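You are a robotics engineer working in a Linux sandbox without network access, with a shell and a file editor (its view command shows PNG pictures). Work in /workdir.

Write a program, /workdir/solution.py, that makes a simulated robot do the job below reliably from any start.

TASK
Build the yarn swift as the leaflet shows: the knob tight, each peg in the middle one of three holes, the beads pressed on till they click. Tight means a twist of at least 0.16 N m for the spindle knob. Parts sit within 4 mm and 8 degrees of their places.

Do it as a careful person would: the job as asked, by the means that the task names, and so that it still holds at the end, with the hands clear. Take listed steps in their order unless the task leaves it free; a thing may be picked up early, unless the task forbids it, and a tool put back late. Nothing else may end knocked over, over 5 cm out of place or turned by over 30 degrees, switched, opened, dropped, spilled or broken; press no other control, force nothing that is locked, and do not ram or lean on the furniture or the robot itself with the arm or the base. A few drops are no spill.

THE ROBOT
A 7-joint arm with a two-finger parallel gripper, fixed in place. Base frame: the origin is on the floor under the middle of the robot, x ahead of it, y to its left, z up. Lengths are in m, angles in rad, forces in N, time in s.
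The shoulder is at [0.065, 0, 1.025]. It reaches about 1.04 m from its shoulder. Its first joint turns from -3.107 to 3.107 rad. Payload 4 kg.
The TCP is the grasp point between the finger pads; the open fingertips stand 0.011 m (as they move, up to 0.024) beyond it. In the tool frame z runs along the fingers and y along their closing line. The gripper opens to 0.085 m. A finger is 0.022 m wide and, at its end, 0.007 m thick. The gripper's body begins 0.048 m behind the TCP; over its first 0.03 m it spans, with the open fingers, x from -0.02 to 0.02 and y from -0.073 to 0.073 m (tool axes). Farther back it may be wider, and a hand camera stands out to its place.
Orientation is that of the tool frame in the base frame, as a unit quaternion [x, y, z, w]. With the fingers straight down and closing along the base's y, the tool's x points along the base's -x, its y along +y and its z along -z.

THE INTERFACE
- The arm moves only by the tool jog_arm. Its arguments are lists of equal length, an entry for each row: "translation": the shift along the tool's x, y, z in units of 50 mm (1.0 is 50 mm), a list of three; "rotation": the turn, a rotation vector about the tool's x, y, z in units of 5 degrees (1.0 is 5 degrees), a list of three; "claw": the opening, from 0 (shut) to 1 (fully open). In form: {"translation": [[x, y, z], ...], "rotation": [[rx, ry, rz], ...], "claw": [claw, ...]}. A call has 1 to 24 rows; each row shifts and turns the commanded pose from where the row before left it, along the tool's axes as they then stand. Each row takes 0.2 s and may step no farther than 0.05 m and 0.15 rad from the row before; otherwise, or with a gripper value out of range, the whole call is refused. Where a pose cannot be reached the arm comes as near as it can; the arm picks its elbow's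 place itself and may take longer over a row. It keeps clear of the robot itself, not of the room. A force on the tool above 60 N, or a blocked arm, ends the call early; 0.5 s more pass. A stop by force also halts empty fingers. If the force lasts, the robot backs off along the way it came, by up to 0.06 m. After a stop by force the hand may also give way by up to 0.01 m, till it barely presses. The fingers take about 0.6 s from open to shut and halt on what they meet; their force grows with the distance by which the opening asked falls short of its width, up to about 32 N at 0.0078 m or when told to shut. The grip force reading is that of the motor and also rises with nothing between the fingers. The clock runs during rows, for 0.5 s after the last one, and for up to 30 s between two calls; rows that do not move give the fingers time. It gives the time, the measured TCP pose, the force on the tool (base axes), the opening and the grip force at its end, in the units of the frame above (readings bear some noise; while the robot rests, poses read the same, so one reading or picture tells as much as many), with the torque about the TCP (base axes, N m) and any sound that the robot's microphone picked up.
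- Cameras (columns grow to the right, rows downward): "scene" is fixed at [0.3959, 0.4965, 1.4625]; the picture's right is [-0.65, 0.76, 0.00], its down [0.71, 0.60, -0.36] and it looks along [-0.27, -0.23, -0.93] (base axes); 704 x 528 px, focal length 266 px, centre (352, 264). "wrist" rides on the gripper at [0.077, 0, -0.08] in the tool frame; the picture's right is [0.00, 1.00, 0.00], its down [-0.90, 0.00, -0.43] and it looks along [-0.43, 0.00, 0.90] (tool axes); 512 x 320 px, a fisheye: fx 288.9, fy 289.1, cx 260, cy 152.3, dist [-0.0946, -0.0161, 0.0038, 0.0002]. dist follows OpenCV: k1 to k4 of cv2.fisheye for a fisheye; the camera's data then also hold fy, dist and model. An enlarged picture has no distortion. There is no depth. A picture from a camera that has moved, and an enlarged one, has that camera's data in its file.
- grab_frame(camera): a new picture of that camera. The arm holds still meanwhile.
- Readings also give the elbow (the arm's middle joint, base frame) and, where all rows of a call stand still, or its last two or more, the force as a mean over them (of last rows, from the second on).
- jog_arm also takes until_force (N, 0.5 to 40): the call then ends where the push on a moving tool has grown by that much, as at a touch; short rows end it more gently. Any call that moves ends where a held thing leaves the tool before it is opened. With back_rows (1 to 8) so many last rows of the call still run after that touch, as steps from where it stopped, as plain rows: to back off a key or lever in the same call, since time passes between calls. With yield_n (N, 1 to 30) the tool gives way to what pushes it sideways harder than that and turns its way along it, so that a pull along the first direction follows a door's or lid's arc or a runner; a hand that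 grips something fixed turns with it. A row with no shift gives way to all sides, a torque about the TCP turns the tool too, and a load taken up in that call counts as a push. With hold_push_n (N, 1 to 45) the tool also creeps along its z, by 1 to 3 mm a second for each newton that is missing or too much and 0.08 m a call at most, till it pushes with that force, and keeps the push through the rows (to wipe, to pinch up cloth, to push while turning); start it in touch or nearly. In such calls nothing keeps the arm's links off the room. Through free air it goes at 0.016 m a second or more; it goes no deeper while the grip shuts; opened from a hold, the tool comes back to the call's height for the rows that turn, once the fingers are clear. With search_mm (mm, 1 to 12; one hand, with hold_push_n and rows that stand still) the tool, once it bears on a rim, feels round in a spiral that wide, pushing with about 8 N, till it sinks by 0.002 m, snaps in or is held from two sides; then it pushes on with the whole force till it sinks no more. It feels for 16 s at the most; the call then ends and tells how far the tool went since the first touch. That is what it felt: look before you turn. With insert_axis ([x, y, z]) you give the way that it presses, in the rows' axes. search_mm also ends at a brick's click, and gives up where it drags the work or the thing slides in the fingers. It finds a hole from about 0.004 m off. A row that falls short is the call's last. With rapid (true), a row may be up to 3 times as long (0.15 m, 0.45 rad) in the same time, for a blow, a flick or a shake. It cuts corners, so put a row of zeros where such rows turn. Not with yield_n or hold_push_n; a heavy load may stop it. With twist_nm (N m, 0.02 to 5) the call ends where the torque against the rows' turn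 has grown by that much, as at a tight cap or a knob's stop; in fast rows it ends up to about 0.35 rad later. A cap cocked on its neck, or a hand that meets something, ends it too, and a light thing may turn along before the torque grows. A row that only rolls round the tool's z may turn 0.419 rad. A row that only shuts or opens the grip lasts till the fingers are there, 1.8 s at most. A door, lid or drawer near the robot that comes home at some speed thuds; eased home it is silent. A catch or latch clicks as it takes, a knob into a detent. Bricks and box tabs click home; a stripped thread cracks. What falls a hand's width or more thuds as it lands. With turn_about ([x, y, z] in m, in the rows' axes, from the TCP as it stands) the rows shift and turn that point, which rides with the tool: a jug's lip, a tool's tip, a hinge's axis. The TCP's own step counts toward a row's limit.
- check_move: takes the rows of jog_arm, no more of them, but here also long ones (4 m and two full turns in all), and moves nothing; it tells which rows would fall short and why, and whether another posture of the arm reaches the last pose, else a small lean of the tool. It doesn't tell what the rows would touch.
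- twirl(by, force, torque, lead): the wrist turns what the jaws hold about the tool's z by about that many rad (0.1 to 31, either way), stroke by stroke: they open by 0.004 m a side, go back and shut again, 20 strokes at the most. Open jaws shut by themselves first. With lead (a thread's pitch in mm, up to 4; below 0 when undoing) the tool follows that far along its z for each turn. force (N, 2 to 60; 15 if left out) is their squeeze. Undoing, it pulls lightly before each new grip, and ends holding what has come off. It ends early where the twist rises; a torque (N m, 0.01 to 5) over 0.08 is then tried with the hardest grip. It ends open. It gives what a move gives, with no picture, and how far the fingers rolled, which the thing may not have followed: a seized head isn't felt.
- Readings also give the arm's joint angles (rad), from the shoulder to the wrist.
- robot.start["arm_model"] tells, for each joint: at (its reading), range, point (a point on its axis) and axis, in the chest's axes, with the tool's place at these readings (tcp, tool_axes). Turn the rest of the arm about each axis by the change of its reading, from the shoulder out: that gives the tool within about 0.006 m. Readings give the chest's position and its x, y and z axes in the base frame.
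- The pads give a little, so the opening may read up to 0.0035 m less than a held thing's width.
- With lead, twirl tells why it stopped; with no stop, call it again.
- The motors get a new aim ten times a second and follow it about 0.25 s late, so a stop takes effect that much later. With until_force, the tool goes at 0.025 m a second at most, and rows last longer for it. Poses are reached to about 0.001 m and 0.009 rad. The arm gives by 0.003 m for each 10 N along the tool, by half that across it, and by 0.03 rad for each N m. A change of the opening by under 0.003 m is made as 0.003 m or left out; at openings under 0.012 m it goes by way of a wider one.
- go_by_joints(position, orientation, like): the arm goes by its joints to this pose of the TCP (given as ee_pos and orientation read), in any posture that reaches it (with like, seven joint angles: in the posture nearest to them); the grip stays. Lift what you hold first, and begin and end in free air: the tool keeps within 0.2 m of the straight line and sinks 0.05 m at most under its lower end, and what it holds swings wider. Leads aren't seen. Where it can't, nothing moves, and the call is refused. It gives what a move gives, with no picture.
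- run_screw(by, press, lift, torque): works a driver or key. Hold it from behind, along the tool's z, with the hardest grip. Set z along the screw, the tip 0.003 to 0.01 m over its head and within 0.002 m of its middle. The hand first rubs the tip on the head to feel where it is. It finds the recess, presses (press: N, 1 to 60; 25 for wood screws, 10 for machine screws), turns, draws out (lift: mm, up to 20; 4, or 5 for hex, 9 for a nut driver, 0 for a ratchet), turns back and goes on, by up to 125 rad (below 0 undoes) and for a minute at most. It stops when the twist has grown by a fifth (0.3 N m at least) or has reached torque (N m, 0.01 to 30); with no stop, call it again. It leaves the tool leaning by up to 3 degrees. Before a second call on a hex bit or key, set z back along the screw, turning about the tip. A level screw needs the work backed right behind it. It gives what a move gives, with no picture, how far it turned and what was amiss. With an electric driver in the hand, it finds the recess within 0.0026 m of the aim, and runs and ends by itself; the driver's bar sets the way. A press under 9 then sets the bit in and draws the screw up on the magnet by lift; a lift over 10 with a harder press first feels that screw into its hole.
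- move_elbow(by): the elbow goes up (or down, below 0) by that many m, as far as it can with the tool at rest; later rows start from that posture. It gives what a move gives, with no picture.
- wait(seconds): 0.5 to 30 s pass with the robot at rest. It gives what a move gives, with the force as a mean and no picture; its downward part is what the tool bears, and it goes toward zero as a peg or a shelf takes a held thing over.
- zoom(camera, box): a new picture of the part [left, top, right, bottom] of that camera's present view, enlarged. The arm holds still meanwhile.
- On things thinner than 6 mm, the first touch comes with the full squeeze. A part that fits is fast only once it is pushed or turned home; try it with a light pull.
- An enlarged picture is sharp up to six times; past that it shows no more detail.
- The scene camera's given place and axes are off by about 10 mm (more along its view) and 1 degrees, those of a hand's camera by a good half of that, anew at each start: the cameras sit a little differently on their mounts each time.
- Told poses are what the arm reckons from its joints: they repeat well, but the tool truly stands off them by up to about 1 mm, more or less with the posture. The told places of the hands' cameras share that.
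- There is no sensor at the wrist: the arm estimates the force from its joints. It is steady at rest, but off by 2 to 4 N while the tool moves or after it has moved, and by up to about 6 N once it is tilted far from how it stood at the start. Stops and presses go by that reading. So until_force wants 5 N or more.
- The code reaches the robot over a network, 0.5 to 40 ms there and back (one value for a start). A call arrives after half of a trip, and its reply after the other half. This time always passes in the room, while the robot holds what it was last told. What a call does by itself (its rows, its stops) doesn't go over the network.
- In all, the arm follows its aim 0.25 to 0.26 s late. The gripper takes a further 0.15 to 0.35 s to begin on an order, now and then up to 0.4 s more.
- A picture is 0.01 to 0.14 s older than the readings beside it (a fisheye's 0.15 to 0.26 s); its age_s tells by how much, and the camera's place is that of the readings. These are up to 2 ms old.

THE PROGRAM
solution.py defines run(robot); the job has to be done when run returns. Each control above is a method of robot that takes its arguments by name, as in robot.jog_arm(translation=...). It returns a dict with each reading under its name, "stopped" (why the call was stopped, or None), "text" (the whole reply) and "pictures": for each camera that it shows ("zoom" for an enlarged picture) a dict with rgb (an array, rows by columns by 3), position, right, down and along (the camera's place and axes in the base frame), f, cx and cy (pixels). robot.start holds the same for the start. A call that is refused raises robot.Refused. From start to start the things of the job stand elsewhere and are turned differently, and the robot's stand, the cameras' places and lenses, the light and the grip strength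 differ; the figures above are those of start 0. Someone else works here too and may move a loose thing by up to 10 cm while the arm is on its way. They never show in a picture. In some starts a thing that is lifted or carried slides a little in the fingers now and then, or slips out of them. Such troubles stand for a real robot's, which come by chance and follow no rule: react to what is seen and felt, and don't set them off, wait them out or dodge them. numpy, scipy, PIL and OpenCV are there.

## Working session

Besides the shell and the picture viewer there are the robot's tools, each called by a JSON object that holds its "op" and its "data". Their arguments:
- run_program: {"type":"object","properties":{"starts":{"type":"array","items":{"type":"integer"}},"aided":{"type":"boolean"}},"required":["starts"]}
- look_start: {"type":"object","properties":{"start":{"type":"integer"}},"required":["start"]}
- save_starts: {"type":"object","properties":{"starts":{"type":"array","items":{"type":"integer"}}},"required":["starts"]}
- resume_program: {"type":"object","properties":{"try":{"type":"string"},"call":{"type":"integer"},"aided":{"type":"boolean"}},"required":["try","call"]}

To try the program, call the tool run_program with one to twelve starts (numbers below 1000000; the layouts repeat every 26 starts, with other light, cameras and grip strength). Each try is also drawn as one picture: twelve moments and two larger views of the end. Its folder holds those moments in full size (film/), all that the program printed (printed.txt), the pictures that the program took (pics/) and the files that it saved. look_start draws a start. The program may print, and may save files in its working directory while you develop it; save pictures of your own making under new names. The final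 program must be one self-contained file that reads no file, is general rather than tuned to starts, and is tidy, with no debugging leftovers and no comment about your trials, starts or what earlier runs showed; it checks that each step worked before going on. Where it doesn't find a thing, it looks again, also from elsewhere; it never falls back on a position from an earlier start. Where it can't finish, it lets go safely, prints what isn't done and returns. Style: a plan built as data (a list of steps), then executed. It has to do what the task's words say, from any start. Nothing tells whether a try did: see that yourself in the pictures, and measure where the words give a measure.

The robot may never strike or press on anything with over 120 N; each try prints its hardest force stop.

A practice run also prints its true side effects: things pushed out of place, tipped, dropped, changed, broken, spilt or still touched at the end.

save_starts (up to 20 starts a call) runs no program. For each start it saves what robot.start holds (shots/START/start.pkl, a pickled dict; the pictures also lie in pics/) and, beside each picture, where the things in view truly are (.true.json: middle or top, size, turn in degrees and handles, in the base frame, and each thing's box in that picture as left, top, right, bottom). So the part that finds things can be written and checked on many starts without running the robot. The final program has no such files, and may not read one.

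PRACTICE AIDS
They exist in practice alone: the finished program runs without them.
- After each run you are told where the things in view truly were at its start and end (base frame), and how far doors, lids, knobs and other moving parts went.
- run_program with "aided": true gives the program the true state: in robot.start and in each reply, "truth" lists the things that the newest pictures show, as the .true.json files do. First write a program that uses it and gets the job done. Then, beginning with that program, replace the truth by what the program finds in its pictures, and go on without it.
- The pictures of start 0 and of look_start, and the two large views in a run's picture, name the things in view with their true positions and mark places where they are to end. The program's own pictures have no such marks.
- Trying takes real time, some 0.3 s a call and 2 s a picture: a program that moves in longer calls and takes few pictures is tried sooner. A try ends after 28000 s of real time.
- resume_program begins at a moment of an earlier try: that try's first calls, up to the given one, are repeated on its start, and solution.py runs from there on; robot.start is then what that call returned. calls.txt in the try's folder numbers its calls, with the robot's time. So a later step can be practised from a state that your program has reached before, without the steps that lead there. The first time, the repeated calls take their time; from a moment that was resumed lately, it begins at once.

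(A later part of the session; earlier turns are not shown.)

```bash
cd /workdir; cat dev/p6.py
```

```text
# ---------------------------------------------------------------- the work

ATTEMPTS = 8
KNOB_TWIST = 0.3            # N m; well over the 0.16 that count as tight
KNOB_TURNS = 3.5            # a knob that is tight sooner than this sits cocked on its thread
HARDEST_PRESS = 42.0        # N
SEARCHES = ((10, 2.5), (20, 2.5), (20, 4), (24, 2.5))   # the push (N) and the spiral's width (mm)
SMALL = (BEARING, WASHER, COLLAR, KNOB, DISC, BEAD)


@dataclass(frozen=True)
class Step:
    title: str
    action: Callable
    kind: Kind = None
    depth: float = 0.0      # mm that the part goes down from where it meets its spindle, hole or peg
    end: int = None         # the end of the cross, counted round from the pale arm's; None for the spindle
    finish: Callable = None


class Builder:
    """Carries out the steps of the plan."""

    def __init__(self, robot):
        self.robot = robot
        self.hand = Hand(robot)
        self.eye = Eye(self.hand)
        self.scene = Scene(self.eye)
        self.table_bearing = bearing(self.hand.pose.p)
        self.planned = None     # the pose that the swift is to have, with x along the pale arm
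        self.cross = None       # the pose that it has
        self.done = {}          # the finished steps, with the things that they fitted
        self.hold = None        # the held part's pose in the tool's frame
        self.tried = []         # the attitudes of this step's earlier grips

    def attempt(self, step):
        if self.scene.held and not self.hand.holding:
            self.look_after_slip()
        self.done[step] = step.action(self, step)
        self.tried = []

    # Moving about

    @property
    def part(self):
        """The pose of the held part."""
        return self.hand.pose @ self.hold

    def in_hand(self):
        return Thing(self.scene.held.kind, self.part).solids() if self.scene.held else []

    def hiding(self, thing):
        return self.scene.solids(thing) + self.in_hand()

    def balls(self):
        balls = hand_balls(max(self.hand.width, self.hand.opening))
        if not self.scene.held:
            return balls
        points = Thing(self.scene.held.kind, self.hold).surface()
        return np.vstack([balls, np.column_stack([points, np.zeros(len(points))])])

    def travel(self, goal):
        """Goes through free air, by the joints wherever their way keeps close to the route."""
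        hand, balls, solids = self.hand, self.balls(), self.scene.solids()
        hand.aim = hand.pose
        route = plan_route(hand, goal, balls, solids)
        while route:
            slack = np.clip(0.4 * room([*solids, TABLETOP], route, balls), 0.003, 0.015)
            count, angles = plan_hop(hand, route, slack)
            if not (hand.hop(route[count - 1], angles) if count else hand.follow(route[:2])):
                hand.shift(0.02 * UP, 0.005)
                raise Trouble("the hand met something on its way")
            route = route[count or 2:]
        if norm(hand.pose.p - goal.p) > 0.008 or norm(turn_between(hand.pose.R, goal.R)) > 0.05:
            hand.settle(goal, within=3 * MM)

    def open_wide(self):
        """Gets empty fingers out of the camera's way."""
        if not self.scene.held and self.hand.opening < FULL_OPENING:
            self.hand.set_opening(FULL_OPENING)

    def look_from(self, distance, lean, angle, charting=False):
        """Looks down on the table from this distance from the shoulder."""
        camera = at_height(SHOULDER + distance * heading(angle), TABLE + 0.38)
        self.travel(within_reach(self.eye.tool_for(camera, angle, lean * DEG, 0)))
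        self.open_wide()
        self.scene.notice(charting)

    def look_over(self, point):
        distance = np.clip(radius(point) - 0.02, 0.36, 0.66)
        self.look_from(distance, np.interp(radius(point), (0.5, 0.85), (25, 45)), bearing(point))

    def look_after_slip(self):
        self.scene.forget(self.scene.held)
        self.scene.held = None
        self.hand.rest(2)
        self.look_over(self.hand.pose.p)

    # Getting ready

    def find_table(self, step):
        picture = self.robot.start["pictures"]["scene"]
        chart = Map(View(picture, told_pose(picture)), reach=1.2)
        points = chart.points[chart.bare & (np.abs(radius(chart.points) - 0.6) < 0.25)]
        if len(points):
            self.table_bearing = bearing(points.mean(0))

    def survey(self):
        self.scene = Scene(self.eye)
        way = 1 if bearing(self.hand.pose.p) < self.table_bearing else -1
        for distance, lean, by in SURVEY:
            self.look_from(distance, lean, self.table_bearing + way * by * DEG, charting=True)

    def search(self, found):
        """Looks from one place after the other till found() holds."""
        for distance, lean, by in SECOND_LOOKS + SURVEY:
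            if found():
                return True
            self.look_from(distance, lean, self.table_bearing + by * DEG)
        return found()

    def calibrate(self, step):
        """Finds how the camera really sits, by viewing a disc from all round."""
        self.survey()
        if not self.search(lambda: self.scene.of(DISC)):
            raise Lost("no disc is to be seen")
        solids, balls = self.scene.solids(), hand_balls(FULL_OPENING)

        def stands(disc):
            tools = [self.eye.tool_for(disc.top, bearing(disc.top) + by * DEG, lean * DEG, distance, aside)
                     for by, lean, distance, aside in CALIBRATION]
            return [tool for tool, free in zip(tools, room(solids, tools, balls))
                    if free > 0.022 and not overreach(tool) and least_strain(tool) < 5]

        disc = max(self.scene.of(DISC), key=lambda disc: len(stands(disc)) - abs(radius(disc.top) - 0.58))
        sightings, pose = [], disc.pose
        for tool in stands(disc):
            self.travel(tool)
            view = self.eye.look(disc.top, 0.045)
            match = max((view.match(DISC, pose + rise * UP, 0.025, give=(5, 5, 8, 0, 0, 0))
                         for rise in (0, 0.006, -0.006)), key=lambda match: match.quality)
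            if match.quality > 0.6:
                pose = match.pose
                sightings.append((view.camera, Thing(DISC, match.pose).top))
        if len(sightings) < 6:
            raise Trouble("too few views of the disc")
        self.eye.calibrate(sightings)

    def find_parts(self, step):
        self.survey()
        if not self.search(lambda: not self.scene.missing()):
            raise Lost("not found: " + ", ".join(kind.name for kind in self.scene.missing()))

    def make_room(self, step):
        """Slides the base within reach and takes away the parts over which the cross would stand."""
        if self.scene.held:
            self.put_aside()
        base = self.find(BASE)
        self.planned = self.planned or plan_swift(self.scene)
        shift = flat(self.planned.p - base.pose.p)
        for thing in self.scene.loose(*SMALL):
            sweep = base.pose.p + np.linspace(0, 1, 5)[:, None] * shift
            crowded = norm(shift) > 0.008 and norm(thing.pose.p - sweep).min() < 0.082 + thing.kind.size[0] / 2 * MM
            later = swift_at(self.planned)[:{BEARING: 1, WASHER: 1, COLLAR: 3, KNOB: 3}.get(thing.kind)]
            pick = plan_pick(thing, thing.kind.leans[:2], self.scene.solids(thing, base) + solids_of(later))
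            if thing in self.scene.things and (crowded or pick is None or pick.cost > 4 or pick.way_out[:2].any()):
                self.take(thing, ANY_LEAN)
                self.put_aside()
        if norm(shift) > 0.008:
            self.grasp(base, BASE.leans)
            self.hand.shift(flat(self.planned.p - self.part.p) + 0.0025 * UP, 0.002, still=2)
            self.hand.shift(-0.0025 * UP, still=1)
            self.let_go(upright(at_height(self.part.p, TABLE)), TABLE)
        self.cross = upright(base.pose.p, self.planned.yaw)

    # Taking and putting down

    def obstacles(self, thing):
        return self.scene.solids(thing, *self.scene.of(RACK)[:thing.kind is PEG])

    def find(self, kind):
        """The handiest loose thing of this kind; if none is known, looks under the hand and then all over the table."""
        if not self.scene.loose(kind):
            self.look_over(self.hand.pose.p)
            if not self.search(lambda: self.scene.loose(kind)):
                raise Lost(f"the {kind.name} is nowhere to be seen")

        def cost(thing):
            pick = plan_pick(thing, kind.leans[:2], self.obstacles(thing))
            return (pick.cost if pick else 1000) + radius(thing.pose.p)

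        return min(self.scene.loose(kind), key=cost)

    def grasp(self, thing, leans, use=lambda hold: 0.0):
        """Shuts the fingers on a thing and gives the way out. use(hold) is the cost of what is to be done with it."""
        kind, hand = thing.kind, self.hand

        def plan():
            def extra(tool, hold):
                return use(hold) + 2 * sum(norm(turn_between(tool.R, axes)) < 0.3 for axes in self.tried)

            pick = plan_pick(thing, leans, self.obstacles(thing), extra)
            if pick is None:
                self.uncover(thing)
                raise Trouble(f"the fingers couldn't get at the {kind.name}")
            return pick

        pick = plan()
        yaw, lean = yaw_and_lean(pick.tool.R)
        self.travel(within_reach(self.eye.tool_for(at_height(thing.pose.p, TABLE), yaw, max(lean, 15 * DEG), 0.32)))
        self.open_wide()
        self.scene.notice()
        if thing not in self.scene.things:
            raise Trouble(f"the {kind.name} has been moved")
        pick = plan()
        self.tried.append(pick.tool.R)
        hand.set_opening(kind.width * MM + FINGER_PLAY)
        self.travel(pick.tool + pick.way_out)
        view = self.eye.look([thing.pose.p, thing.top], min(0.11, kind.size[0] / 2 * MM + 0.02))
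        match = sight(view, kind, thing.pose, 0.014, self.scene.solids(thing))
        if match.quality < 0.4:
            self.scene.forget(thing)
            self.look_over(thing.pose.p)
            raise Trouble(f"the {kind.name} isn't where it was")
        change = match.pose @ thing.pose.inverse()
        thing.pose = match.pose
        self.pinch(kind, change @ pick.tool, pick.way_out)
        self.scene.held, self.hold = thing, hand.pose.inverse() @ change @ pick.part
        self.hold = self.hold + (0, -self.hold.p[1], 0)
        return pick.way_out

    def pinch(self, kind, tool, way_out):
        """Goes in to this pose and shuts the fingers; backs out unless they then hold a part of this kind."""
        hand = self.hand
        hand.settle(tool + 0.7 * way_out, within=1.2 * MM)
        reached = self.approach(tool)
        if reached:
            hand.settle(tool, within=0.8 * MM)
            hand.set_opening(0)
        if not reached or abs(hand.width - kind.width * MM) > 0.003:
            hand.set_opening(kind.width * MM + FINGER_PLAY)
            hand.line(tool + way_out, 0.008)
            raise Trouble(f"the fingers missed the {kind.name}")
        hand.holding = hand.width

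    def take(self, thing, leans, use=lambda hold: 0.0):
        way_out = self.grasp(thing, leans, use)
        self.hand.shift(way_out * (1 if way_out[:2].any() else 0.55), 0.006)

    def uncover(self, thing):
        """Makes room for the fingers round a thing: turns the cross away from it, or takes a neighbour aside."""
        swift = [other for other in self.scene.things if other.fitted]
        rest = self.scene.solids(thing, *swift)
        for angle in np.array([0, 10, -10, 20, -20, 30, -30, 45, -45] if self.crossed() else []) * DEG:
            angle += wrap(self.planned.yaw - self.cross.yaw, np.pi / 2)
            turned = [Thing(other.kind, about(self.cross.p, angle) @ other.pose) for other in swift]
            clear = distance_to(rest, np.vstack([other.surface() for other in turned[1:]])).min() > 0.005
            if abs(angle) > 4 * DEG and clear and plan_pick(thing, thing.kind.leans, rest + solids_of(turned)):
                return self.turn_cross(angle)
        for other in sorted(self.scene.loose(*SMALL), key=lambda other: norm(other.pose.p - thing.pose.p)):
            if other is not thing and distance_to(thing.solids(), other.pose.p) < 0.07:
                if plan_pick(other, ANY_LEAN, self.obstacles(other)):
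                    self.take(other, ANY_LEAN)
                    return self.put_aside()
        self.scene.forget(thing)
        self.look_over(thing.pose.p)

    def approach(self, tool):
        """Goes to this pose with care; False if something is in the way."""
        for _ in range(3):
            before = self.hand.pose.p
            if self.hand.line(tool, 0.004, until_force=9) or norm(self.hand.pose.p - tool.p) < 2.5 * MM:
                return True
            if norm(self.hand.pose.p - before) < 2 * MM:
                break
        return False

    def lower(self, seat, beyond):
        """Lowers the held part till it bears or is this far beyond seat. Gives its height over seat."""
        for _ in range(3):
            before = self.part.p[2]
            way = (self.hand.aim @ self.hold).p[2] - seat.p[2] + beyond
            if way < 0.5 * MM or self.hand.shift(-way * UP, 0.0025, until_force=9) or before - self.part.p[2] < 1.5 * MM:
                break
        return self.part.p[2] - seat.p[2]

    def release(self, kind, clear_of):
        """Opens the fingers round a part of this kind and lifts them over this height."""
        hand = self.hand
        hand.set_opening(kind.width * MM + FINGER_PLAY)
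        hand.line(highest_above(hand.pose, max(hand.pose.p[2] + 0.05, clear_of + 0.04)), 0.008)

    def let_go(self, pose, clear_of):
        """Releases the held part, which then has this pose."""
        thing, self.scene.held = self.scene.held, None
        thing.pose = pose
        self.release(thing.kind, max(clear_of, thing.top[2]))
        return thing

    def put_aside(self):
        thing = self.scene.held
        thing.pose = self.part
        later = solids_of(swift_at(self.planned)) if self.planned else []
        place = plan_spot(self.scene, thing, self.scene.solids() + later)
        seat = plan_seat(thing.kind, self.hold, place, 0.035, self.scene.solids())[1]
        if seat is None:
            raise Trouble(f"the {thing.kind.name} can't be put down")
        self.travel((seat + 0.033 * UP) @ self.hold.inverse())
        self.lower(seat, beyond=0.002)
        self.let_go(Pose(at_height(self.part.p, TABLE), seat.R), TABLE)

    # Keeping track of the swift, whose arms turn at the lightest touch

    def crossed(self):
        return any(arm.fitted for arm in self.scene.of(DARK_ARM))

    def landmark(self):
        """The outline that shows best where the swift is, and its pose."""
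        for kind, arm in ((CROSS, DARK_ARM), (PALE_ARM, PALE_ARM)):
            if any(thing.fitted for thing in self.scene.of(arm)):
                return kind, self.cross + ARM_HEIGHT * UP
        return BASE, self.cross
< truncated lines 323-375 >
...ace(0, angle, 2 + int(abs(angle) / (1.5 * DEG)))[1:]
        hand.follow([about(self.cross.p, by) @ hand.aim for by in turns], still=3)
        self.move_swift(about(self.cross.p, angle))
        self.release(CROSS, TABLE)
        self.watch_arms()

    # Fitting

    def fitted(self, kind, end):
        return next(thing for step, thing in self.done.items() if step.kind is kind and step.end == end)

    def carrier(self, step):
        """The thing that takes this step's part, and where the part first meets it, in that thing's frame."""
        if step.end is None:
            return self.scene.of(BASE)[0], BASE.size[2] * MM * UP
        if step.kind is not PEG:
            return self.fitted(PEG, step.end), PEG.size[2] * MM * UP
        arm = self.scene.of((PALE_ARM, DARK_ARM)[step.end % 2])[0]
        holes = [np.array([way * PEG_RADIUS, 0, arm.kind.size[2] * MM]) for way in (-1, 1)]
        return arm, max(holes, key=lambda hole: arm.pose.R @ hole @ heading(self.cross.yaw + step.end * np.pi / 2))

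    def place(self, step):
        """The part's pose when it is home."""
        carrier, mouth = self.carrier(step)
        return upright(carrier.pose.out(mouth) - step.depth * MM * UP, self.cross.yaw + (step.kind is DARK_ARM) * np.pi / 2)

    def seat(self, step, hold):
        """The cost of getting the part home in this hold, and its pose there, turned to suit."""
        place, carrier = self.place(step), self.carrier(step)[0]
        beside = [thing for thing in self.scene.things if thing is carrier or thing.fitted and
                  (thing.kind.period == np.pi or norm(flat(thing.pose.p - place.p)) < 0.02)]
        return plan_seat(step.kind, hold, place, step.depth * MM + 0.004, self.scene.solids(*beside), step.end is not None)

    def fetch(self, step):
        if not any(base.fitted or norm(base.pose.p - self.planned.p) < 0.015 for base in self.scene.of(BASE)):
            self.make_room(step)
        if self.scene.held and (self.scene.held.kind is not step.kind or self.seat(step, self.hold)[1] is None):
            self.put_aside()
        if self.scene.held:
            return
        astray = wrap(self.planned.yaw - self.cross.yaw, np.pi / 2)
        if self.crossed() and abs(astray) > 15 * DEG and not self.tried:
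            self.tried.append(self.hand.pose.R)
            self.turn_cross(astray)
        thing, costs = self.find(step.kind), {}

        def use(hold):
            if hold.p.tobytes() not in costs:
                costs[hold.p.tobytes()] = min(self.seat(step, hold)[0], 100)
            return costs[hold.p.tobytes()]

        if step.kind is KNOB and not plan_pick(thing, KNOB.leans, self.obstacles(thing)):
            self.take(thing, ANY_LEAN)
            self.put_aside()
        self.take(thing, step.kind.leans, use)

    def measure_hold(self, view):
        """Finds how the part sits in the fingers, where it may have slid or tipped."""
        kind, part = self.scene.held.kind, self.part
        give = (5, 2, 3, 1, 1 if kind in (BEAD, KNOB) else 5, 8 if kind is KNOB else 2 * (kind.period > 0))
        best = view.match(kind, part, 0.006, give=give, axes=part.R)
        pinch = Pose(self.hand.pose.out([0, 0, fingertip(self.hand.width) - 0.006]), part.R)
        for tip, drop in ((0, 0), (0, 6), (12, 0), (-12, 0), (25, 0), (-25, 0)):
            if best.quality > 0.6:
                break
            start = pinch @ Pose(-drop * MM * UP, turn([0, tip * DEG, 0])) @ pinch.inverse() @ part
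            match = view.match(kind, start, 0.014, give=give, axes=part.R)
            best = match if match.quality > best.quality + 0.08 else best
        if best.quality < 0.35:
            self.put_aside()
            raise Trouble(f"the {kind.name} doesn't sit well in the fingers")
        self.hold = self.hand.pose.inverse() @ best.pose

    def measure_carrier(self, view, carrier):
        """Finds exactly where a fitted thing is, and with it the rest."""
        turns = carrier.kind.period > 0
        give = (3, 3, 0, 1, 1, 0) if carrier.kind is PEG else (5, 5, 0, 0, 0, 4 * turns)
        match = view.match(carrier.kind, carrier.pose, 0.012, self.hiding(carrier), give=give)
        if match.quality < 0.4 + 15 * norm(match.pose.p - carrier.pose.p):
            self.inspect()
            raise Trouble("the swift isn't where it was")
        if carrier.kind is BASE:
            self.move_swift(Pose(match.pose.p - self.cross.p))
        elif turns:
            self.move_swift(match.pose @ carrier.pose.inverse())
        carrier.pose = match.pose

    def stand_by(self, step):
        """Holds the part beside its place, where the camera sees both. Gives the part's pose when it is home."""
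        kind, seat = step.kind, self.seat(step, self.hold)[1]
        if seat is None:
            raise Trouble(f"the {kind.name}'s place is out of reach")
        mouth = seat.p + step.depth * MM * UP + 0.008 * heading(np.arange(8) * np.pi / 4)
        aside = 0.03 + kind.size[1] / 2 * MM
        stands = []
        for rank, way in enumerate([-seat.R[:, 0], seat.R[:, 1], -seat.R[:, 1], seat.R[:, 0]]):
            part = seat + ((step.depth + 20) * MM * UP + aside * way)
            tool = part @ self.hold.inverse()
            shown = self.eye.foresee(tool).shows(mouth, others=Thing(kind, part).solids()).mean()
            clearance = room(self.scene.solids(), [tool], self.balls())[0]
            stands.append((0.1 * rank - 2 * shown + 200 * overreach(tool) + 200 * max(0, 0.012 - clearance), tool))
        self.travel(min(stands, key=lambda stand: stand[0])[1])
        return seat

    def aim(self, step):
        """Sees the held part and its place in one picture, and sets the part just over it. Gives its seat."""
        kind = step.kind
        for _ in range(3):
            yaw = self.stand_by(step).yaw - self.cross.yaw
            if step.end is None and kind is not DARK_ARM or self.watch_arms() < 3 * DEG:
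                break
        carrier, mouth = self.carrier(step)
        ends = [self.part.p, self.part.out(kind.size[2] * MM * UP)]
        view = self.eye.look([carrier.pose.out(mouth), *ends], 0.07 if step.end is None else 0.04)
        self.measure_hold(view)
        if kind is DARK_ARM:
            self.measure_carrier(view, self.scene.of(PALE_ARM)[0])
        self.measure_carrier(view, carrier)
        seat = upright(self.place(step).p, self.cross.yaw + yaw)
        over = (seat + (step.depth + 4) * MM * UP) @ self.hold.inverse()
        self.hand.line(over + 0.008 * UP, 0.012)
        self.hand.settle(over, self.hold.p)
        return seat

    def back_out(self, step, seat, why):
        """Lifts the held part off its place again and gives up this attempt."""
        self.hand.shift(max(0.0, seat.p[2] + (step.depth + 12) * MM - self.part.p[2]) * UP, 0.002)
        raise Trouble(f"the {step.kind.name} {why}")

    def insert(self, step, seat, beyond=0.001, home=0.004):
        """Lowers the part till it is within home of its seat, feeling round where it bears on the spindle."""
        hand, gap = self.hand, self.lower(seat, beyond)
        for push, width in SEARCHES if step.end is None else []:
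            if gap > home:
                hand.follow([], still=4, hold_push_n=push, search_mm=width, insert_axis=(-UP @ hand.pose.R).tolist())
                hand.aim = hand.pose
                gap = self.lower(seat, beyond)
        if gap > home:
            self.back_out(step, seat, "doesn't go on")

    def set_on_cross(self, step, seat):
        """Brings the part to its seat without a drop or a load, either of which can shake pegs out of the cross."""
        self.insert(step, seat, beyond=0.0)
        for _ in range(3):
            short = seat.p[2] - self.part.p[2]
            if abs(short) > 0.6 * MM:
                self.hand.shift(short * UP, 0.001, still=2)
        self.measure_swift(self.eye.wide())
        if norm(flat(self.place(step).p - self.part.p)) > 0.005:
            self.back_out(step, seat, "has gone past its place")

    def press_on(self, step):
        """Presses a bead home with the shut fingertips; a hard press aims inward, or the base would tip."""
        hand, bead = self.hand, self.fitted(BEAD, step.end)
        hand.set_opening(0)
        for _ in range(3):
            planned = upright(bead.pose.p, self.cross.yaw)
            tool = plan_press(planned, self.scene.solids(bead))
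            self.travel(tool + 0.03 * UP)
            if self.watch_arms() < 3 * DEG:
                break
        self.measure_carrier(self.eye.look([bead.pose.p, bead.top], 0.03), bead)
        tool = tool + (bead.pose.p - planned.p)
        hand.line(tool + 0.008 * UP, 0.008)
        hand.settle(tool + 0.003 * UP)
        over, unloaded, inward = hand.aim, hand.force[2], heading(self.cross.yaw + (step.end + 2) * np.pi / 2)
        hand.heard = ""
        while not hand.heard and hand.force[2] < unloaded + HARDEST_PRESS and hand.pose.p[2] > tool.p[2] - 0.014:
            if not hand.shift(0.002 * (0.4 * (hand.force[2] > unloaded + 13) * inward - UP), still=2):
                break
        clicked = bool(hand.heard) and hand.pose.p[2] > tool.p[2] - 0.014
        hand.line(over, 0.001)
        hand.line(tool + 0.03 * UP, 0.008)
        if not clicked:
            raise Trouble("the bead doesn't click")
        return bead

    def twirl(self, by, torque):
        """Turns the knob; gives the angle and whether the twist has reached torque."""
        hand = self.hand
        hand.holding = 0.0
        hand.note(self.robot.twirl(by=by, force=15, torque=torque, lead=float(np.sign(by))))
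        hand.aim = hand.pose
        return abs(hand.reply.get("fingers rolled", 0.0)), "rose to the torque" in (hand.reply["stopped"] or "")

    def screw_on(self, step, seat):
        self.insert(step, seat, home=0.0095)
        rolled = 0.0
        for _ in range(8):
            angle, tight = self.twirl(20, KNOB_TWIST)
            rolled += angle
            if tight and rolled > KNOB_TURNS * 2 * np.pi:
                return
            if tight:
                rolled -= self.twirl(-rolled - np.pi, 2 * KNOB_TWIST)[0]
        raise Lost("the knob doesn't get tight")

    def fit(self, step):
        self.fetch(step)
        seat = self.aim(step)
        step.finish(self, step, seat)
        seat = upright(self.place(step).p, seat.yaw)
        thing = self.let_go(seat, seat.p[2] + step.depth * MM)
        thing.fitted = self.scene.of(BASE)[0].fitted = True
        self.watch_arms()
        if not self.sees(thing):
            self.scene.forget(thing)
            raise Trouble(f"the {step.kind.name} isn't in its place")
        return thing

    def sees(self, thing):
        """Whether a fitted part sits in its place, as seen from here or else from other sides."""
        kind = thing.kind
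        for by in (None, 0, 50, -50):
            if by is not None:
                yaw = bearing(thing.top) + by * DEG
                self.travel(within_reach(self.eye.tool_for(thing.top, yaw, 35 * DEG, 0.24, (0, -0.05))))
                self.watch_arms()
            if len(self.eye.foresee(self.hand.pose).outline(kind, thing.pose, self.hiding(thing))[0]) < kind.telling:
                continue
            view = self.eye.look([thing.pose.p, thing.top], min(0.1, kind.size[0] / 2 * MM + 0.02))
            match = view.match(kind, thing.pose, 0.005, self.hiding(thing), give=(3, 3, 5, 1, 1, 8 * (kind.period > 0)),
                               yaws=np.array([0, 12, -12] if kind is KNOB else [0]) * DEG)
            if match.quality > 0.5 and abs(match.pose.p[2] - thing.pose.p[2]) < 0.007:
                return True
        return False

    def inspect(self, step=None):
        """Looks the swift over; the steps whose parts have come off its arms are to be done again."""
        self.find_swift()
        ends = {thing: earlier.end for earlier, thing in self.done.items() if earlier.end is not None}
        capped = [end for thing, end in ends.items() if thing.kind is BEAD]
        gone = [thing for thing, end in ends.items() if not (thing.kind is PEG and end in capped or self.sees(thing))]
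        for thing in gone:
            self.scene.forget(thing)
        self.done = {earlier: thing for earlier, thing in self.done.items() if thing not in gone}
        if gone:
            raise Trouble("come off: " + ", ".join(thing.kind.name for thing in gone))

    def withdraw(self, step=None):
        """Puts down what the fingers hold and takes the hand up and away from the work."""
        if self.scene.held and self.hand.holding:
            self.put_aside()
        self.scene.held = None
        away = at_height(SHOULDER + 0.42 * heading(self.table_bearing), TABLE + 0.32)
        self.travel(Pose(away, attitude(self.table_bearing, 10 * DEG)))

    def give_up(self):
        try:
            self.withdraw()
        except (Trouble, self.robot.Refused):
            self.hand.set_opening(self.hand.width + FINGER_PLAY)


def solids_of(things):
    return [solid for thing in things for solid in thing.solids()]


def fitting(title, kind, depth, finish, end=None):
    return Step(title, Builder.fit, kind, depth, end, finish)


PLAN = [
    Step("find the table", Builder.find_table),
    Step("calibrate the hand camera", Builder.calibrate),
    Step("find the parts", Builder.find_parts),
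    Step("make room round the base", Builder.make_room),
    fitting("ball bearing on the spindle", BEARING, 66, Builder.insert),
    fitting("thrust washer on the bearing", WASHER, 55, Builder.insert),
    fitting("pale arm, notch up", PALE_ARM, 46, Builder.insert),
    fitting("dark arm across it, notch down", DARK_ARM, 46, Builder.insert),
    fitting("brass collar on the arms", COLLAR, 24, Builder.insert),
    fitting("knob, screwed tight", KNOB, 11.5, Builder.screw_on),
    *[fitting(f"peg {end + 1} in its middle hole", PEG, 17.2, Builder.set_on_cross, end) for end in range(4)],
    Step("check the pegs", Builder.inspect),
    *[fitting(f"disc {end + 1} over its peg", DISC, 83.8, Builder.set_on_cross, end) for end in range(4)],
    *[step for end in range(4) for step in (
        fitting(f"bead {end + 1} on its peg", BEAD, 8, Builder.set_on_cross, end),
        Step(f"bead {end + 1} pressed till it clicks", Builder.press_on, end=end))],
    Step("check the discs and beads", Builder.inspect),
    Step("hand clear", Builder.withdraw),
]


def run(robot):
    builder, failures = Builder(robot), Counter()
    while to_do := [step for step in PLAN if step not in builder.done]:
        step = to_do[0]
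        try:
            builder.attempt(step)
        except (Trouble, robot.Refused) as trouble:
            print(f"{step.title}: {trouble}")
            failures[step] += 1
            if isinstance(trouble, Lost) or failures[step] >= ATTEMPTS:
                print("Not done: " + "; ".join(later.title for later in PLAN[:-1] if later not in builder.done))
                return builder.give_up()
    print("The yarn swift is built.")
```

```bash
cd /workdir; sed -n 318,380p dev/p6.py; cat dev/p5.py
```

```text
        """The outline that shows best where the swift is, and its pose."""
        for kind, arm in ((CROSS, DARK_ARM), (PALE_ARM, PALE_ARM)):
            if any(thing.fitted for thing in self.scene.of(arm)):
                return kind, self.cross + ARM_HEIGHT * UP
        return BASE, self.cross

    def move_swift(self, change):
        """Takes note that the base, with all that is on it, has made this move."""
        for thing in self.scene.things:
            if thing.fitted or thing.kind is BASE:
                thing.pose = change @ thing.pose
        self.cross = change @ self.cross

    def measure_swift(self, view, reach=0.004):
        """Finds how the swift has shifted, by up to reach, and how its arms have turned. False if it doesn't show."""
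        kind, pose = self.landmark()
        for half in np.minimum([2 * DEG, np.pi], kind.period / 2):
            yaws = np.linspace(-half, half, 2 * round(half / (1.6 * DEG)) + 1)
            match = view.match(kind, pose, reach, self.in_hand(), give=(1, 1, 0, 0, 0, 3 * (half > 0)), yaws=yaws)
            if match.quality > 0.5:
                break
        if match.quality > 0.35:
            self.move_swift(match.pose @ pose.inverse())
        return match.quality > 0.35

    def watch_arms(self):
        """Waits till the arms, if any are on, stand still. Gives the angle by which they had turned."""
        first = self.cross.yaw
        for _ in range(10 * (self.landmark()[0] is not BASE)):
            last = self.cross.yaw
            if not self.measure_swift(self.eye.wide()):
                self.find_swift()
                return np.pi
            if abs(wrap(self.cross.yaw - last)) < 0.3 * DEG:
                break
        return abs(wrap(self.cross.yaw - first))

    def find_swift(self):
        """Looks from high up for where the swift stands and how its arms lie."""
        for by in np.array([0, 40, -40]) * DEG:
            self.travel(within_reach(self.eye.tool_for(self.cross.p, bearing(self.cross.p) + by, 20 * DEG, 0.45)))
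            view = self.eye.look(self.cross.p, 0.25)
            if self.measure_swift(view) or self.measure_swift(view, 0.11):
                return
        raise Lost("the swift is nowhere to be seen")

    def turn_cross(self, angle):
        """Takes the cross by an end and turns it."""
        hand, goal = self.hand, self.cross.yaw + angle
        arms = self.scene.of(PALE_ARM) + self.scene.of(DARK_ARM)
        hand.set_opening(CROSS.width * MM + FINGER_PLAY)
        for _ in range(3):
            self.travel(plan_turn(self.cross, wrap(goal - self.cross.yaw), self.scene.solids(*arms)) + 0.06 * UP)
            if self.watch_arms() < 2 * DEG:
                break
        angle = wrap(goal - self.cross.yaw)
        self.pinch(CROSS, plan_turn(self.cross, angle, self.scene.solids(*arms)), 0.06 * UP)
        turns = np.linspace(0, angle, 2 + int(abs(angle) / (1.5 * DEG)))[1:]
        hand.follow([about(self.cross.p, by) @ hand.aim for by in turns], still=3)
        self.move_swift(about(self.cross.p, angle))
        self.release(CROSS, TABLE)
        self.watch_arms()

# ---------------------------------------------------------------- planning

CRUISE = TABLE + 0.135      # nothing loose stands this high
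TABLETOP = Solid(Pose(TABLE * UP), np.array([2, 2, 0.022]))    # with whatever may lie flat on it
FINGER_PLAY = 0.011         # the fingers open this much wider than a part
PEG_RADIUS = 0.140          # the middle one of an arm's three holes
ARM_HEIGHT = 0.062
ANY_LEAN = (25, 35, 15, 50)
LYING_LEANS = (62, 70, 78)
SURVEY = [(0.44, 25, by) for by in (-45, -15, 15, 45)] + [(0.62, 40, by) for by in (45, 15, -15, -45)]
SECOND_LOOKS = [(0.56, 30, by) for by in (-60, -30, 0, 30, 60)] + [(0.38, 20, by) for by in (30, 0, -30)]
CALIBRATION = [(0, 25, 0.28, (0, 0)), (0, 25, 0.15, (0, 0)), (0, 25, 0.17, (0.07, -0.02)),
               (0, 25, 0.17, (-0.07, -0.02)), (0, 42, 0.17, (0, 0)), (65, 20, 0.17, (0, 0)), (130, 8, 0.18, (0, 0)),
               (0, 3, 0.17, (0, 0.02)), (-55, 20, 0.17, (0, 0)), (-110, 8, 0.18, (0, 0))]


def grip(kind, lean):
    """The tool's pose in the frame of a part that it holds with the fingers leaning this much from its axis."""
    axes = attitude(0, lean)
    inset = min(PAD_HALF_WIDTH, 0.002 / max(np.tan(lean), 1e-3))
    deeper = kind.width / 2 - 7 if lean > 60 * DEG else 0
    corner = np.array([kind.grip[0] + deeper, 0, kind.grip[1]]) * MM - (inset, 0, 0)
    return Pose(corner - axes @ (-PAD_HALF_WIDTH, 0, fingertip(kind.width * MM)), axes)


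def spun(pose, period):
    """The poses that look like this one."""
    if pose.tilt > 0.5:
        return [pose]
    period = period or 15 * DEG
    return [pose @ upright(np.zeros(3), by) for by in np.arange(round(2 * np.pi / period)) * period]


def awkwardness(tools, clearance):
    """A cost for working in these poses with this much room; infinite where it can't be done."""
    if clearance < 0.002 or twist(tools[0]) > 136 * DEG or any(overreach(tool) > 0 for tool in tools):
        return np.inf
    strained = least_strain(tools[0])
    if strained > 16:
        return np.inf
    return (twist(tools[0]) / (60 * DEG)) ** 2 + 0.4 * strained + (max(0.0, 0.014 - clearance) / 0.004) ** 2


@dataclass(frozen=True)
class Pick:
    cost: float
    part: Pose          # the part's pose, turned so that its y axis lies along the closing line
    tool: Pose
    way_out: np.ndarray


def plan_pick(thing, leans, solids, extra=lambda tool, hold: 0.0):
    """The handiest way to take a thing, or None. extra(tool, hold) adds to the cost."""
    kind = thing.kind
    balls = hand_balls(kind.width * MM + FINGER_PLAY)
    solids = [s for s in solids if s.distance(thing.pose.p) < 0.35]
    carried = np.column_stack([Thing(kind, Pose(np.zeros(3))).surface(), np.zeros(len(thing.surface()))])
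    picks = []
    for rank, lean in enumerate(np.array(leans if thing.pose.tilt < 0.5 else LYING_LEANS) * DEG):
        hold = grip(kind, lean).inverse()
        for part in spun(thing.pose, kind.period):
            tool = part @ hold.inverse()
            for way_out in [0.06 * UP] + [-0.09 * tool.R[:, 2]] * bool(30 * DEG < lean < 60 * DEG):
                shifts = [k * way_out for k in (0, 0.25, 0.5, 0.75, 1)] + [way_out + k * UP for k in (0.03, 0.06, 0.1)]
                tools = [tool + shift for shift in shifts]
                if np.isfinite(awkwardness(tools[:5], 1.0)):
                    above = [s for s in solids if s.pose.p[2] > thing.top[2]]
                    clearance = min(room(solids, tools, balls).min(),
                                    room(above, [part + shift for shift in shifts], carried).min())
                    cost = 0.7 * rank + (way_out[2] != 0.06) + awkwardness(tools[:5], clearance) + extra(tool, hold)
                    picks.append(Pick(cost, part, tool, way_out))
    return min((pick for pick in picks if np.isfinite(pick.cost)), key=lambda pick: pick.cost, default=None)


def plan_seat(kind, hold, seat, rise, solids, square=False):
    """The handiest turn of a part that is lowered by rise into seat, and its cost.

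    With square, the fingers had best close along or across the seat's x: aslant, they set the cross turning.
    """
    balls = hand_balls(kind.width * MM + FINGER_PLAY)
    solids = [s for s in solids if s.distance(seat.p) < 0.35]
    options = []
    for part in spun(seat, kind.period if kind is not KNOB else 0):
        tools = [(part + k * rise * UP) @ hold.inverse() for k in (0, 0.5, 1)]
        if np.isfinite(awkwardness(tools, 1.0)):
            aslant = square * np.sin(2 * (part.yaw - seat.yaw)) ** 2
            options.append((awkwardness(tools, room(solids, tools, balls).min()) + 4 * aslant, part))
    return min(options, key=lambda option: option[0], default=(np.inf, None))


def plan_press(bead, solids):
    """The handiest pose in which the shut fingers' lowest edge rests on top of a bead that has this pose."""
    options = []
    for lean in np.array([20, 30, 40]) * DEG:
        axes = attitude(0, lean)
        hold = Pose(BEAD.size[2] * MM * UP - axes @ (-PAD_HALF_WIDTH, 0, fingertip(0)), axes).inverse()
        cost, seat = plan_seat(BEAD, hold, bead, 0.03, solids, square=True)
        options += [(cost + 3 * lean, seat @ hold.inverse())] if np.isfinite(cost) else []
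    if not options:
        raise Trouble("the fingers can't get at the bead")
    return min(options, key=lambda option: option[0])[1]


def swift_at(cross):
    """The things of a finished swift whose pale arm has this yaw."""
    ends = [cross.p + PEG_RADIUS * heading(cross.yaw + k * np.pi / 2) for k in range(4)]
    return ([Thing(BASE, cross)]
            + [Thing(DARK_ARM, upright(cross.p + ARM_HEIGHT * UP, cross.yaw + by)) for by in (0, np.pi / 2)]
            + [Thing(kind, Pose(end + z * UP)) for end in ends for kind, z in ((PEG, 0.068), (DISC, 0.084), (BEAD, 0.16))])


def plan_swift(scene):
    """Where the swift is to stand and how its cross is to lie: within reach and clear of what stays."""
    base, small = scene.of(BASE)[0], scene.loose(BEARING, WASHER, COLLAR, KNOB, DISC, BEAD)
    lasting = scene.solids(base, *small)
    tall = scene.solids(base, *small, *scene.loose(PALE_ARM, DARK_ARM))
    shifts = [np.zeros(3)] + [far * heading(k * np.pi / 8) for far in (0.015, 0.03, 0.043, 0.07) for k in range(16)]
    options = []
    for shift in shifts:
        spot = base.pose.p + shift
        rim = spot + 0.076 * heading(np.arange(24) * np.pi / 12) + 0.004 * UP
        if shift.any() and distance_to(lasting, rim).min() < 0.006:
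            continue
        cost = 3 * shift.any() + 30 * norm(shift) + 20 * (norm(shift) > 0.05)
        cost += sum(norm(thing.pose.p - spot) < 0.105 for thing in small) * shift.any()
        cost += 3000 * overreach(upright(spot + 0.112 * UP) @ grip(KNOB, 0))
        for yaw in bearing(spot) - np.arange(0, 90, 5) * DEG:
            cross = upright(spot, yaw)
            clearance = distance_to(tall, np.vstack([arm.surface() for arm in swift_at(cross)[1:3]])).min()
            beside = np.abs(cross.into(np.array([thing.pose.p for thing in small]))[:, :2])
            covered = ((beside.min(1) < 0.055) & (beside.max(1) < 0.24)).sum()
            options.append((cost + covered + (max(0.0, 0.04 - clearance) / 0.008) ** 2
                            + 3 * (wrap(yaw - bearing(spot) + np.pi / 4)) ** 2, cross))
    return min(options, key=lambda option: option[0])[1]


def plan_turn(cross, angle, solids):
    """The handiest grip on an end of the cross for turning it by this angle."""
    balls = hand_balls(CROSS.width * MM + FINGER_PLAY)

    def cost(tool):
        tools = [about(cross.p, k * angle) @ tool + rise * UP for k in (0, 0.5, 1) for rise in (0, 0.03, 0.06)]
        return awkwardness(tools, room(solids, tools, balls).min())

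    arms = spun(cross + ARM_HEIGHT * UP, CROSS.period)
    tool = min((arm @ grip(CROSS, lean * DEG) for arm in arms for lean in (25, 40)), key=cost)
    if not np.isfinite(cost(tool)):
        raise Trouble("the fingers can't get at the cross")
    return tool


def plan_spot(scene, thing, solids):
    """The nearest free place on the table where a thing is easy to take again."""
    spots = GRID[::8, ::8][shrunk(grown(scene.table, 0.004), 0.06)[::8, ::8]]
    spots = spots[(radius(spots) > 0.42) & (radius(spots) < 0.68)]
    gaps = np.minimum(distance_to(solids, spots), distance_to(solids, spots + 0.07 * UP) - 0.03)
    costs = norm(spots - thing.pose.p) + 20 * np.maximum(0, thing.kind.size[0] / 2 * MM + 0.04 - gaps)
    if not len(spots) or gaps[costs.argmin()] < thing.kind.size[0] / 2 * MM + 0.012:
        raise Trouble("there is no free place on the table")
    return upright(at_height(spots[costs.argmin()], TABLE), thing.pose.yaw)


def plan_route(hand, goal, balls, solids):
    """A clear way for the tool: straight there if that is short, else up, round the shoulder and down."""
    start = hand.pose
    ends = room(solids, [start, goal], balls)
    lowest = [(tool.out(balls[:, :3])[:, 2] - balls[:, 3]).min() for tool in (start, goal)]
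    if min(lowest) > CRUISE or norm(flat(goal.p - start.p)) < 0.08:
        path = swing(start, goal, hand.angles)
        if room(solids, path, balls).min() > np.clip(ends.min() - 0.002, 0.004, 0.015):
            return path
    level = max(tool.p[2] + max(0.0, CRUISE - low) for tool, low in zip((start, goal), lowest))
    routes = []
    for farthest in (1.0, 0.68, 0.58, 0.48):
        for z in level + np.arange(5) * 0.03:
            a, b = (within_reach(Pose(at_height(tool.p, z), tool.R), farthest) for tool in (start, goal))
            rise, fall = (highest_above(tool, z) for tool in (start, goal))
            legs = (straight(start, rise, 0.015) + straight(rise, a), swing(a, b, hand.angles),
                    straight(b, fall) + straight(fall, goal, 0.015))
            needs = (np.clip(ends[0] - 0.002, -0.01, 0.005), 0.02, np.clip(ends[1] - 0.002, -0.01, 0.005))
            spare = min(room(solids, leg, balls).min() - need for leg, need in zip(legs, needs))
            routes.append((spare, sum(legs, [])))
            if spare > 0:
                return routes[-1][1]
    spare, route = max(routes, key=lambda option: option[0])
    if spare < -0.006:
        raise Trouble("there is no clear way")
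    return route


def plan_postures(angles, route):
    """The smoothest and least strained postures along a route, from these joint angles on."""
    costs, paths = np.zeros(1), angles[None, None]
    for tool in route:
        options = postures(tool)
        totals = costs + 4 * ((options[:, None] - paths[:, -1]) ** 2).sum(-1)
        costs = totals.min(1) + strain(options) * (3 if tool is route[-1] else 0.3)
        paths = np.concatenate([paths[totals.argmin(1)], options[:, None]], 1)
    return paths[costs.argmin(), 1:]


def plan_hop(hand, route, slack):
    """How many poses of a route one move by the joints can cover within their slack, and its last posture."""
    path = plan_postures(hand.angles, route)
    corners = np.array([(0, 0, 0), (0.08, 0, -0.1), (0, 0.07, 0), (0, -0.07, 0)])
    marks = np.array([tool.out(corners) for tool in (hand.pose, *route)])
    for count in range(len(route), 0, -1):
        angles = np.linspace(hand.angles, path[count - 1], 2 * count + 1)
        _, end, axes = links(angles)
        misses = end[:, None] + (corners + WRIST_TO_TCP * UP) @ axes.transpose(0, 2, 1)
        misses -= (marks[np.arange(2 * count + 1) // 2] + marks[np.arange(1, 2 * count + 2) // 2]) / 2
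        misses -= np.linspace(misses[0], misses[-1], len(misses))
        if (np.all(norm(misses[1:]).max(1) < np.repeat(slack[:count], 2)) and np.ptp(angles, axis=0).max() < 1.5
                and strain(angles).max() < strain(np.vstack([hand.angles, path[:count]])).max() + 5):
            return count, path[count - 1]
    return 0, None


def highest_above(tool, z):
    """The pose raised toward this height as far as the arm reaches."""
    while z > tool.p[2] and stretch(Pose(at_height(tool.p, z), tool.R)) > WRIST_REACH[1] + 0.008:
        z -= 0.005
    return Pose(at_height(tool.p, z), tool.R)
```

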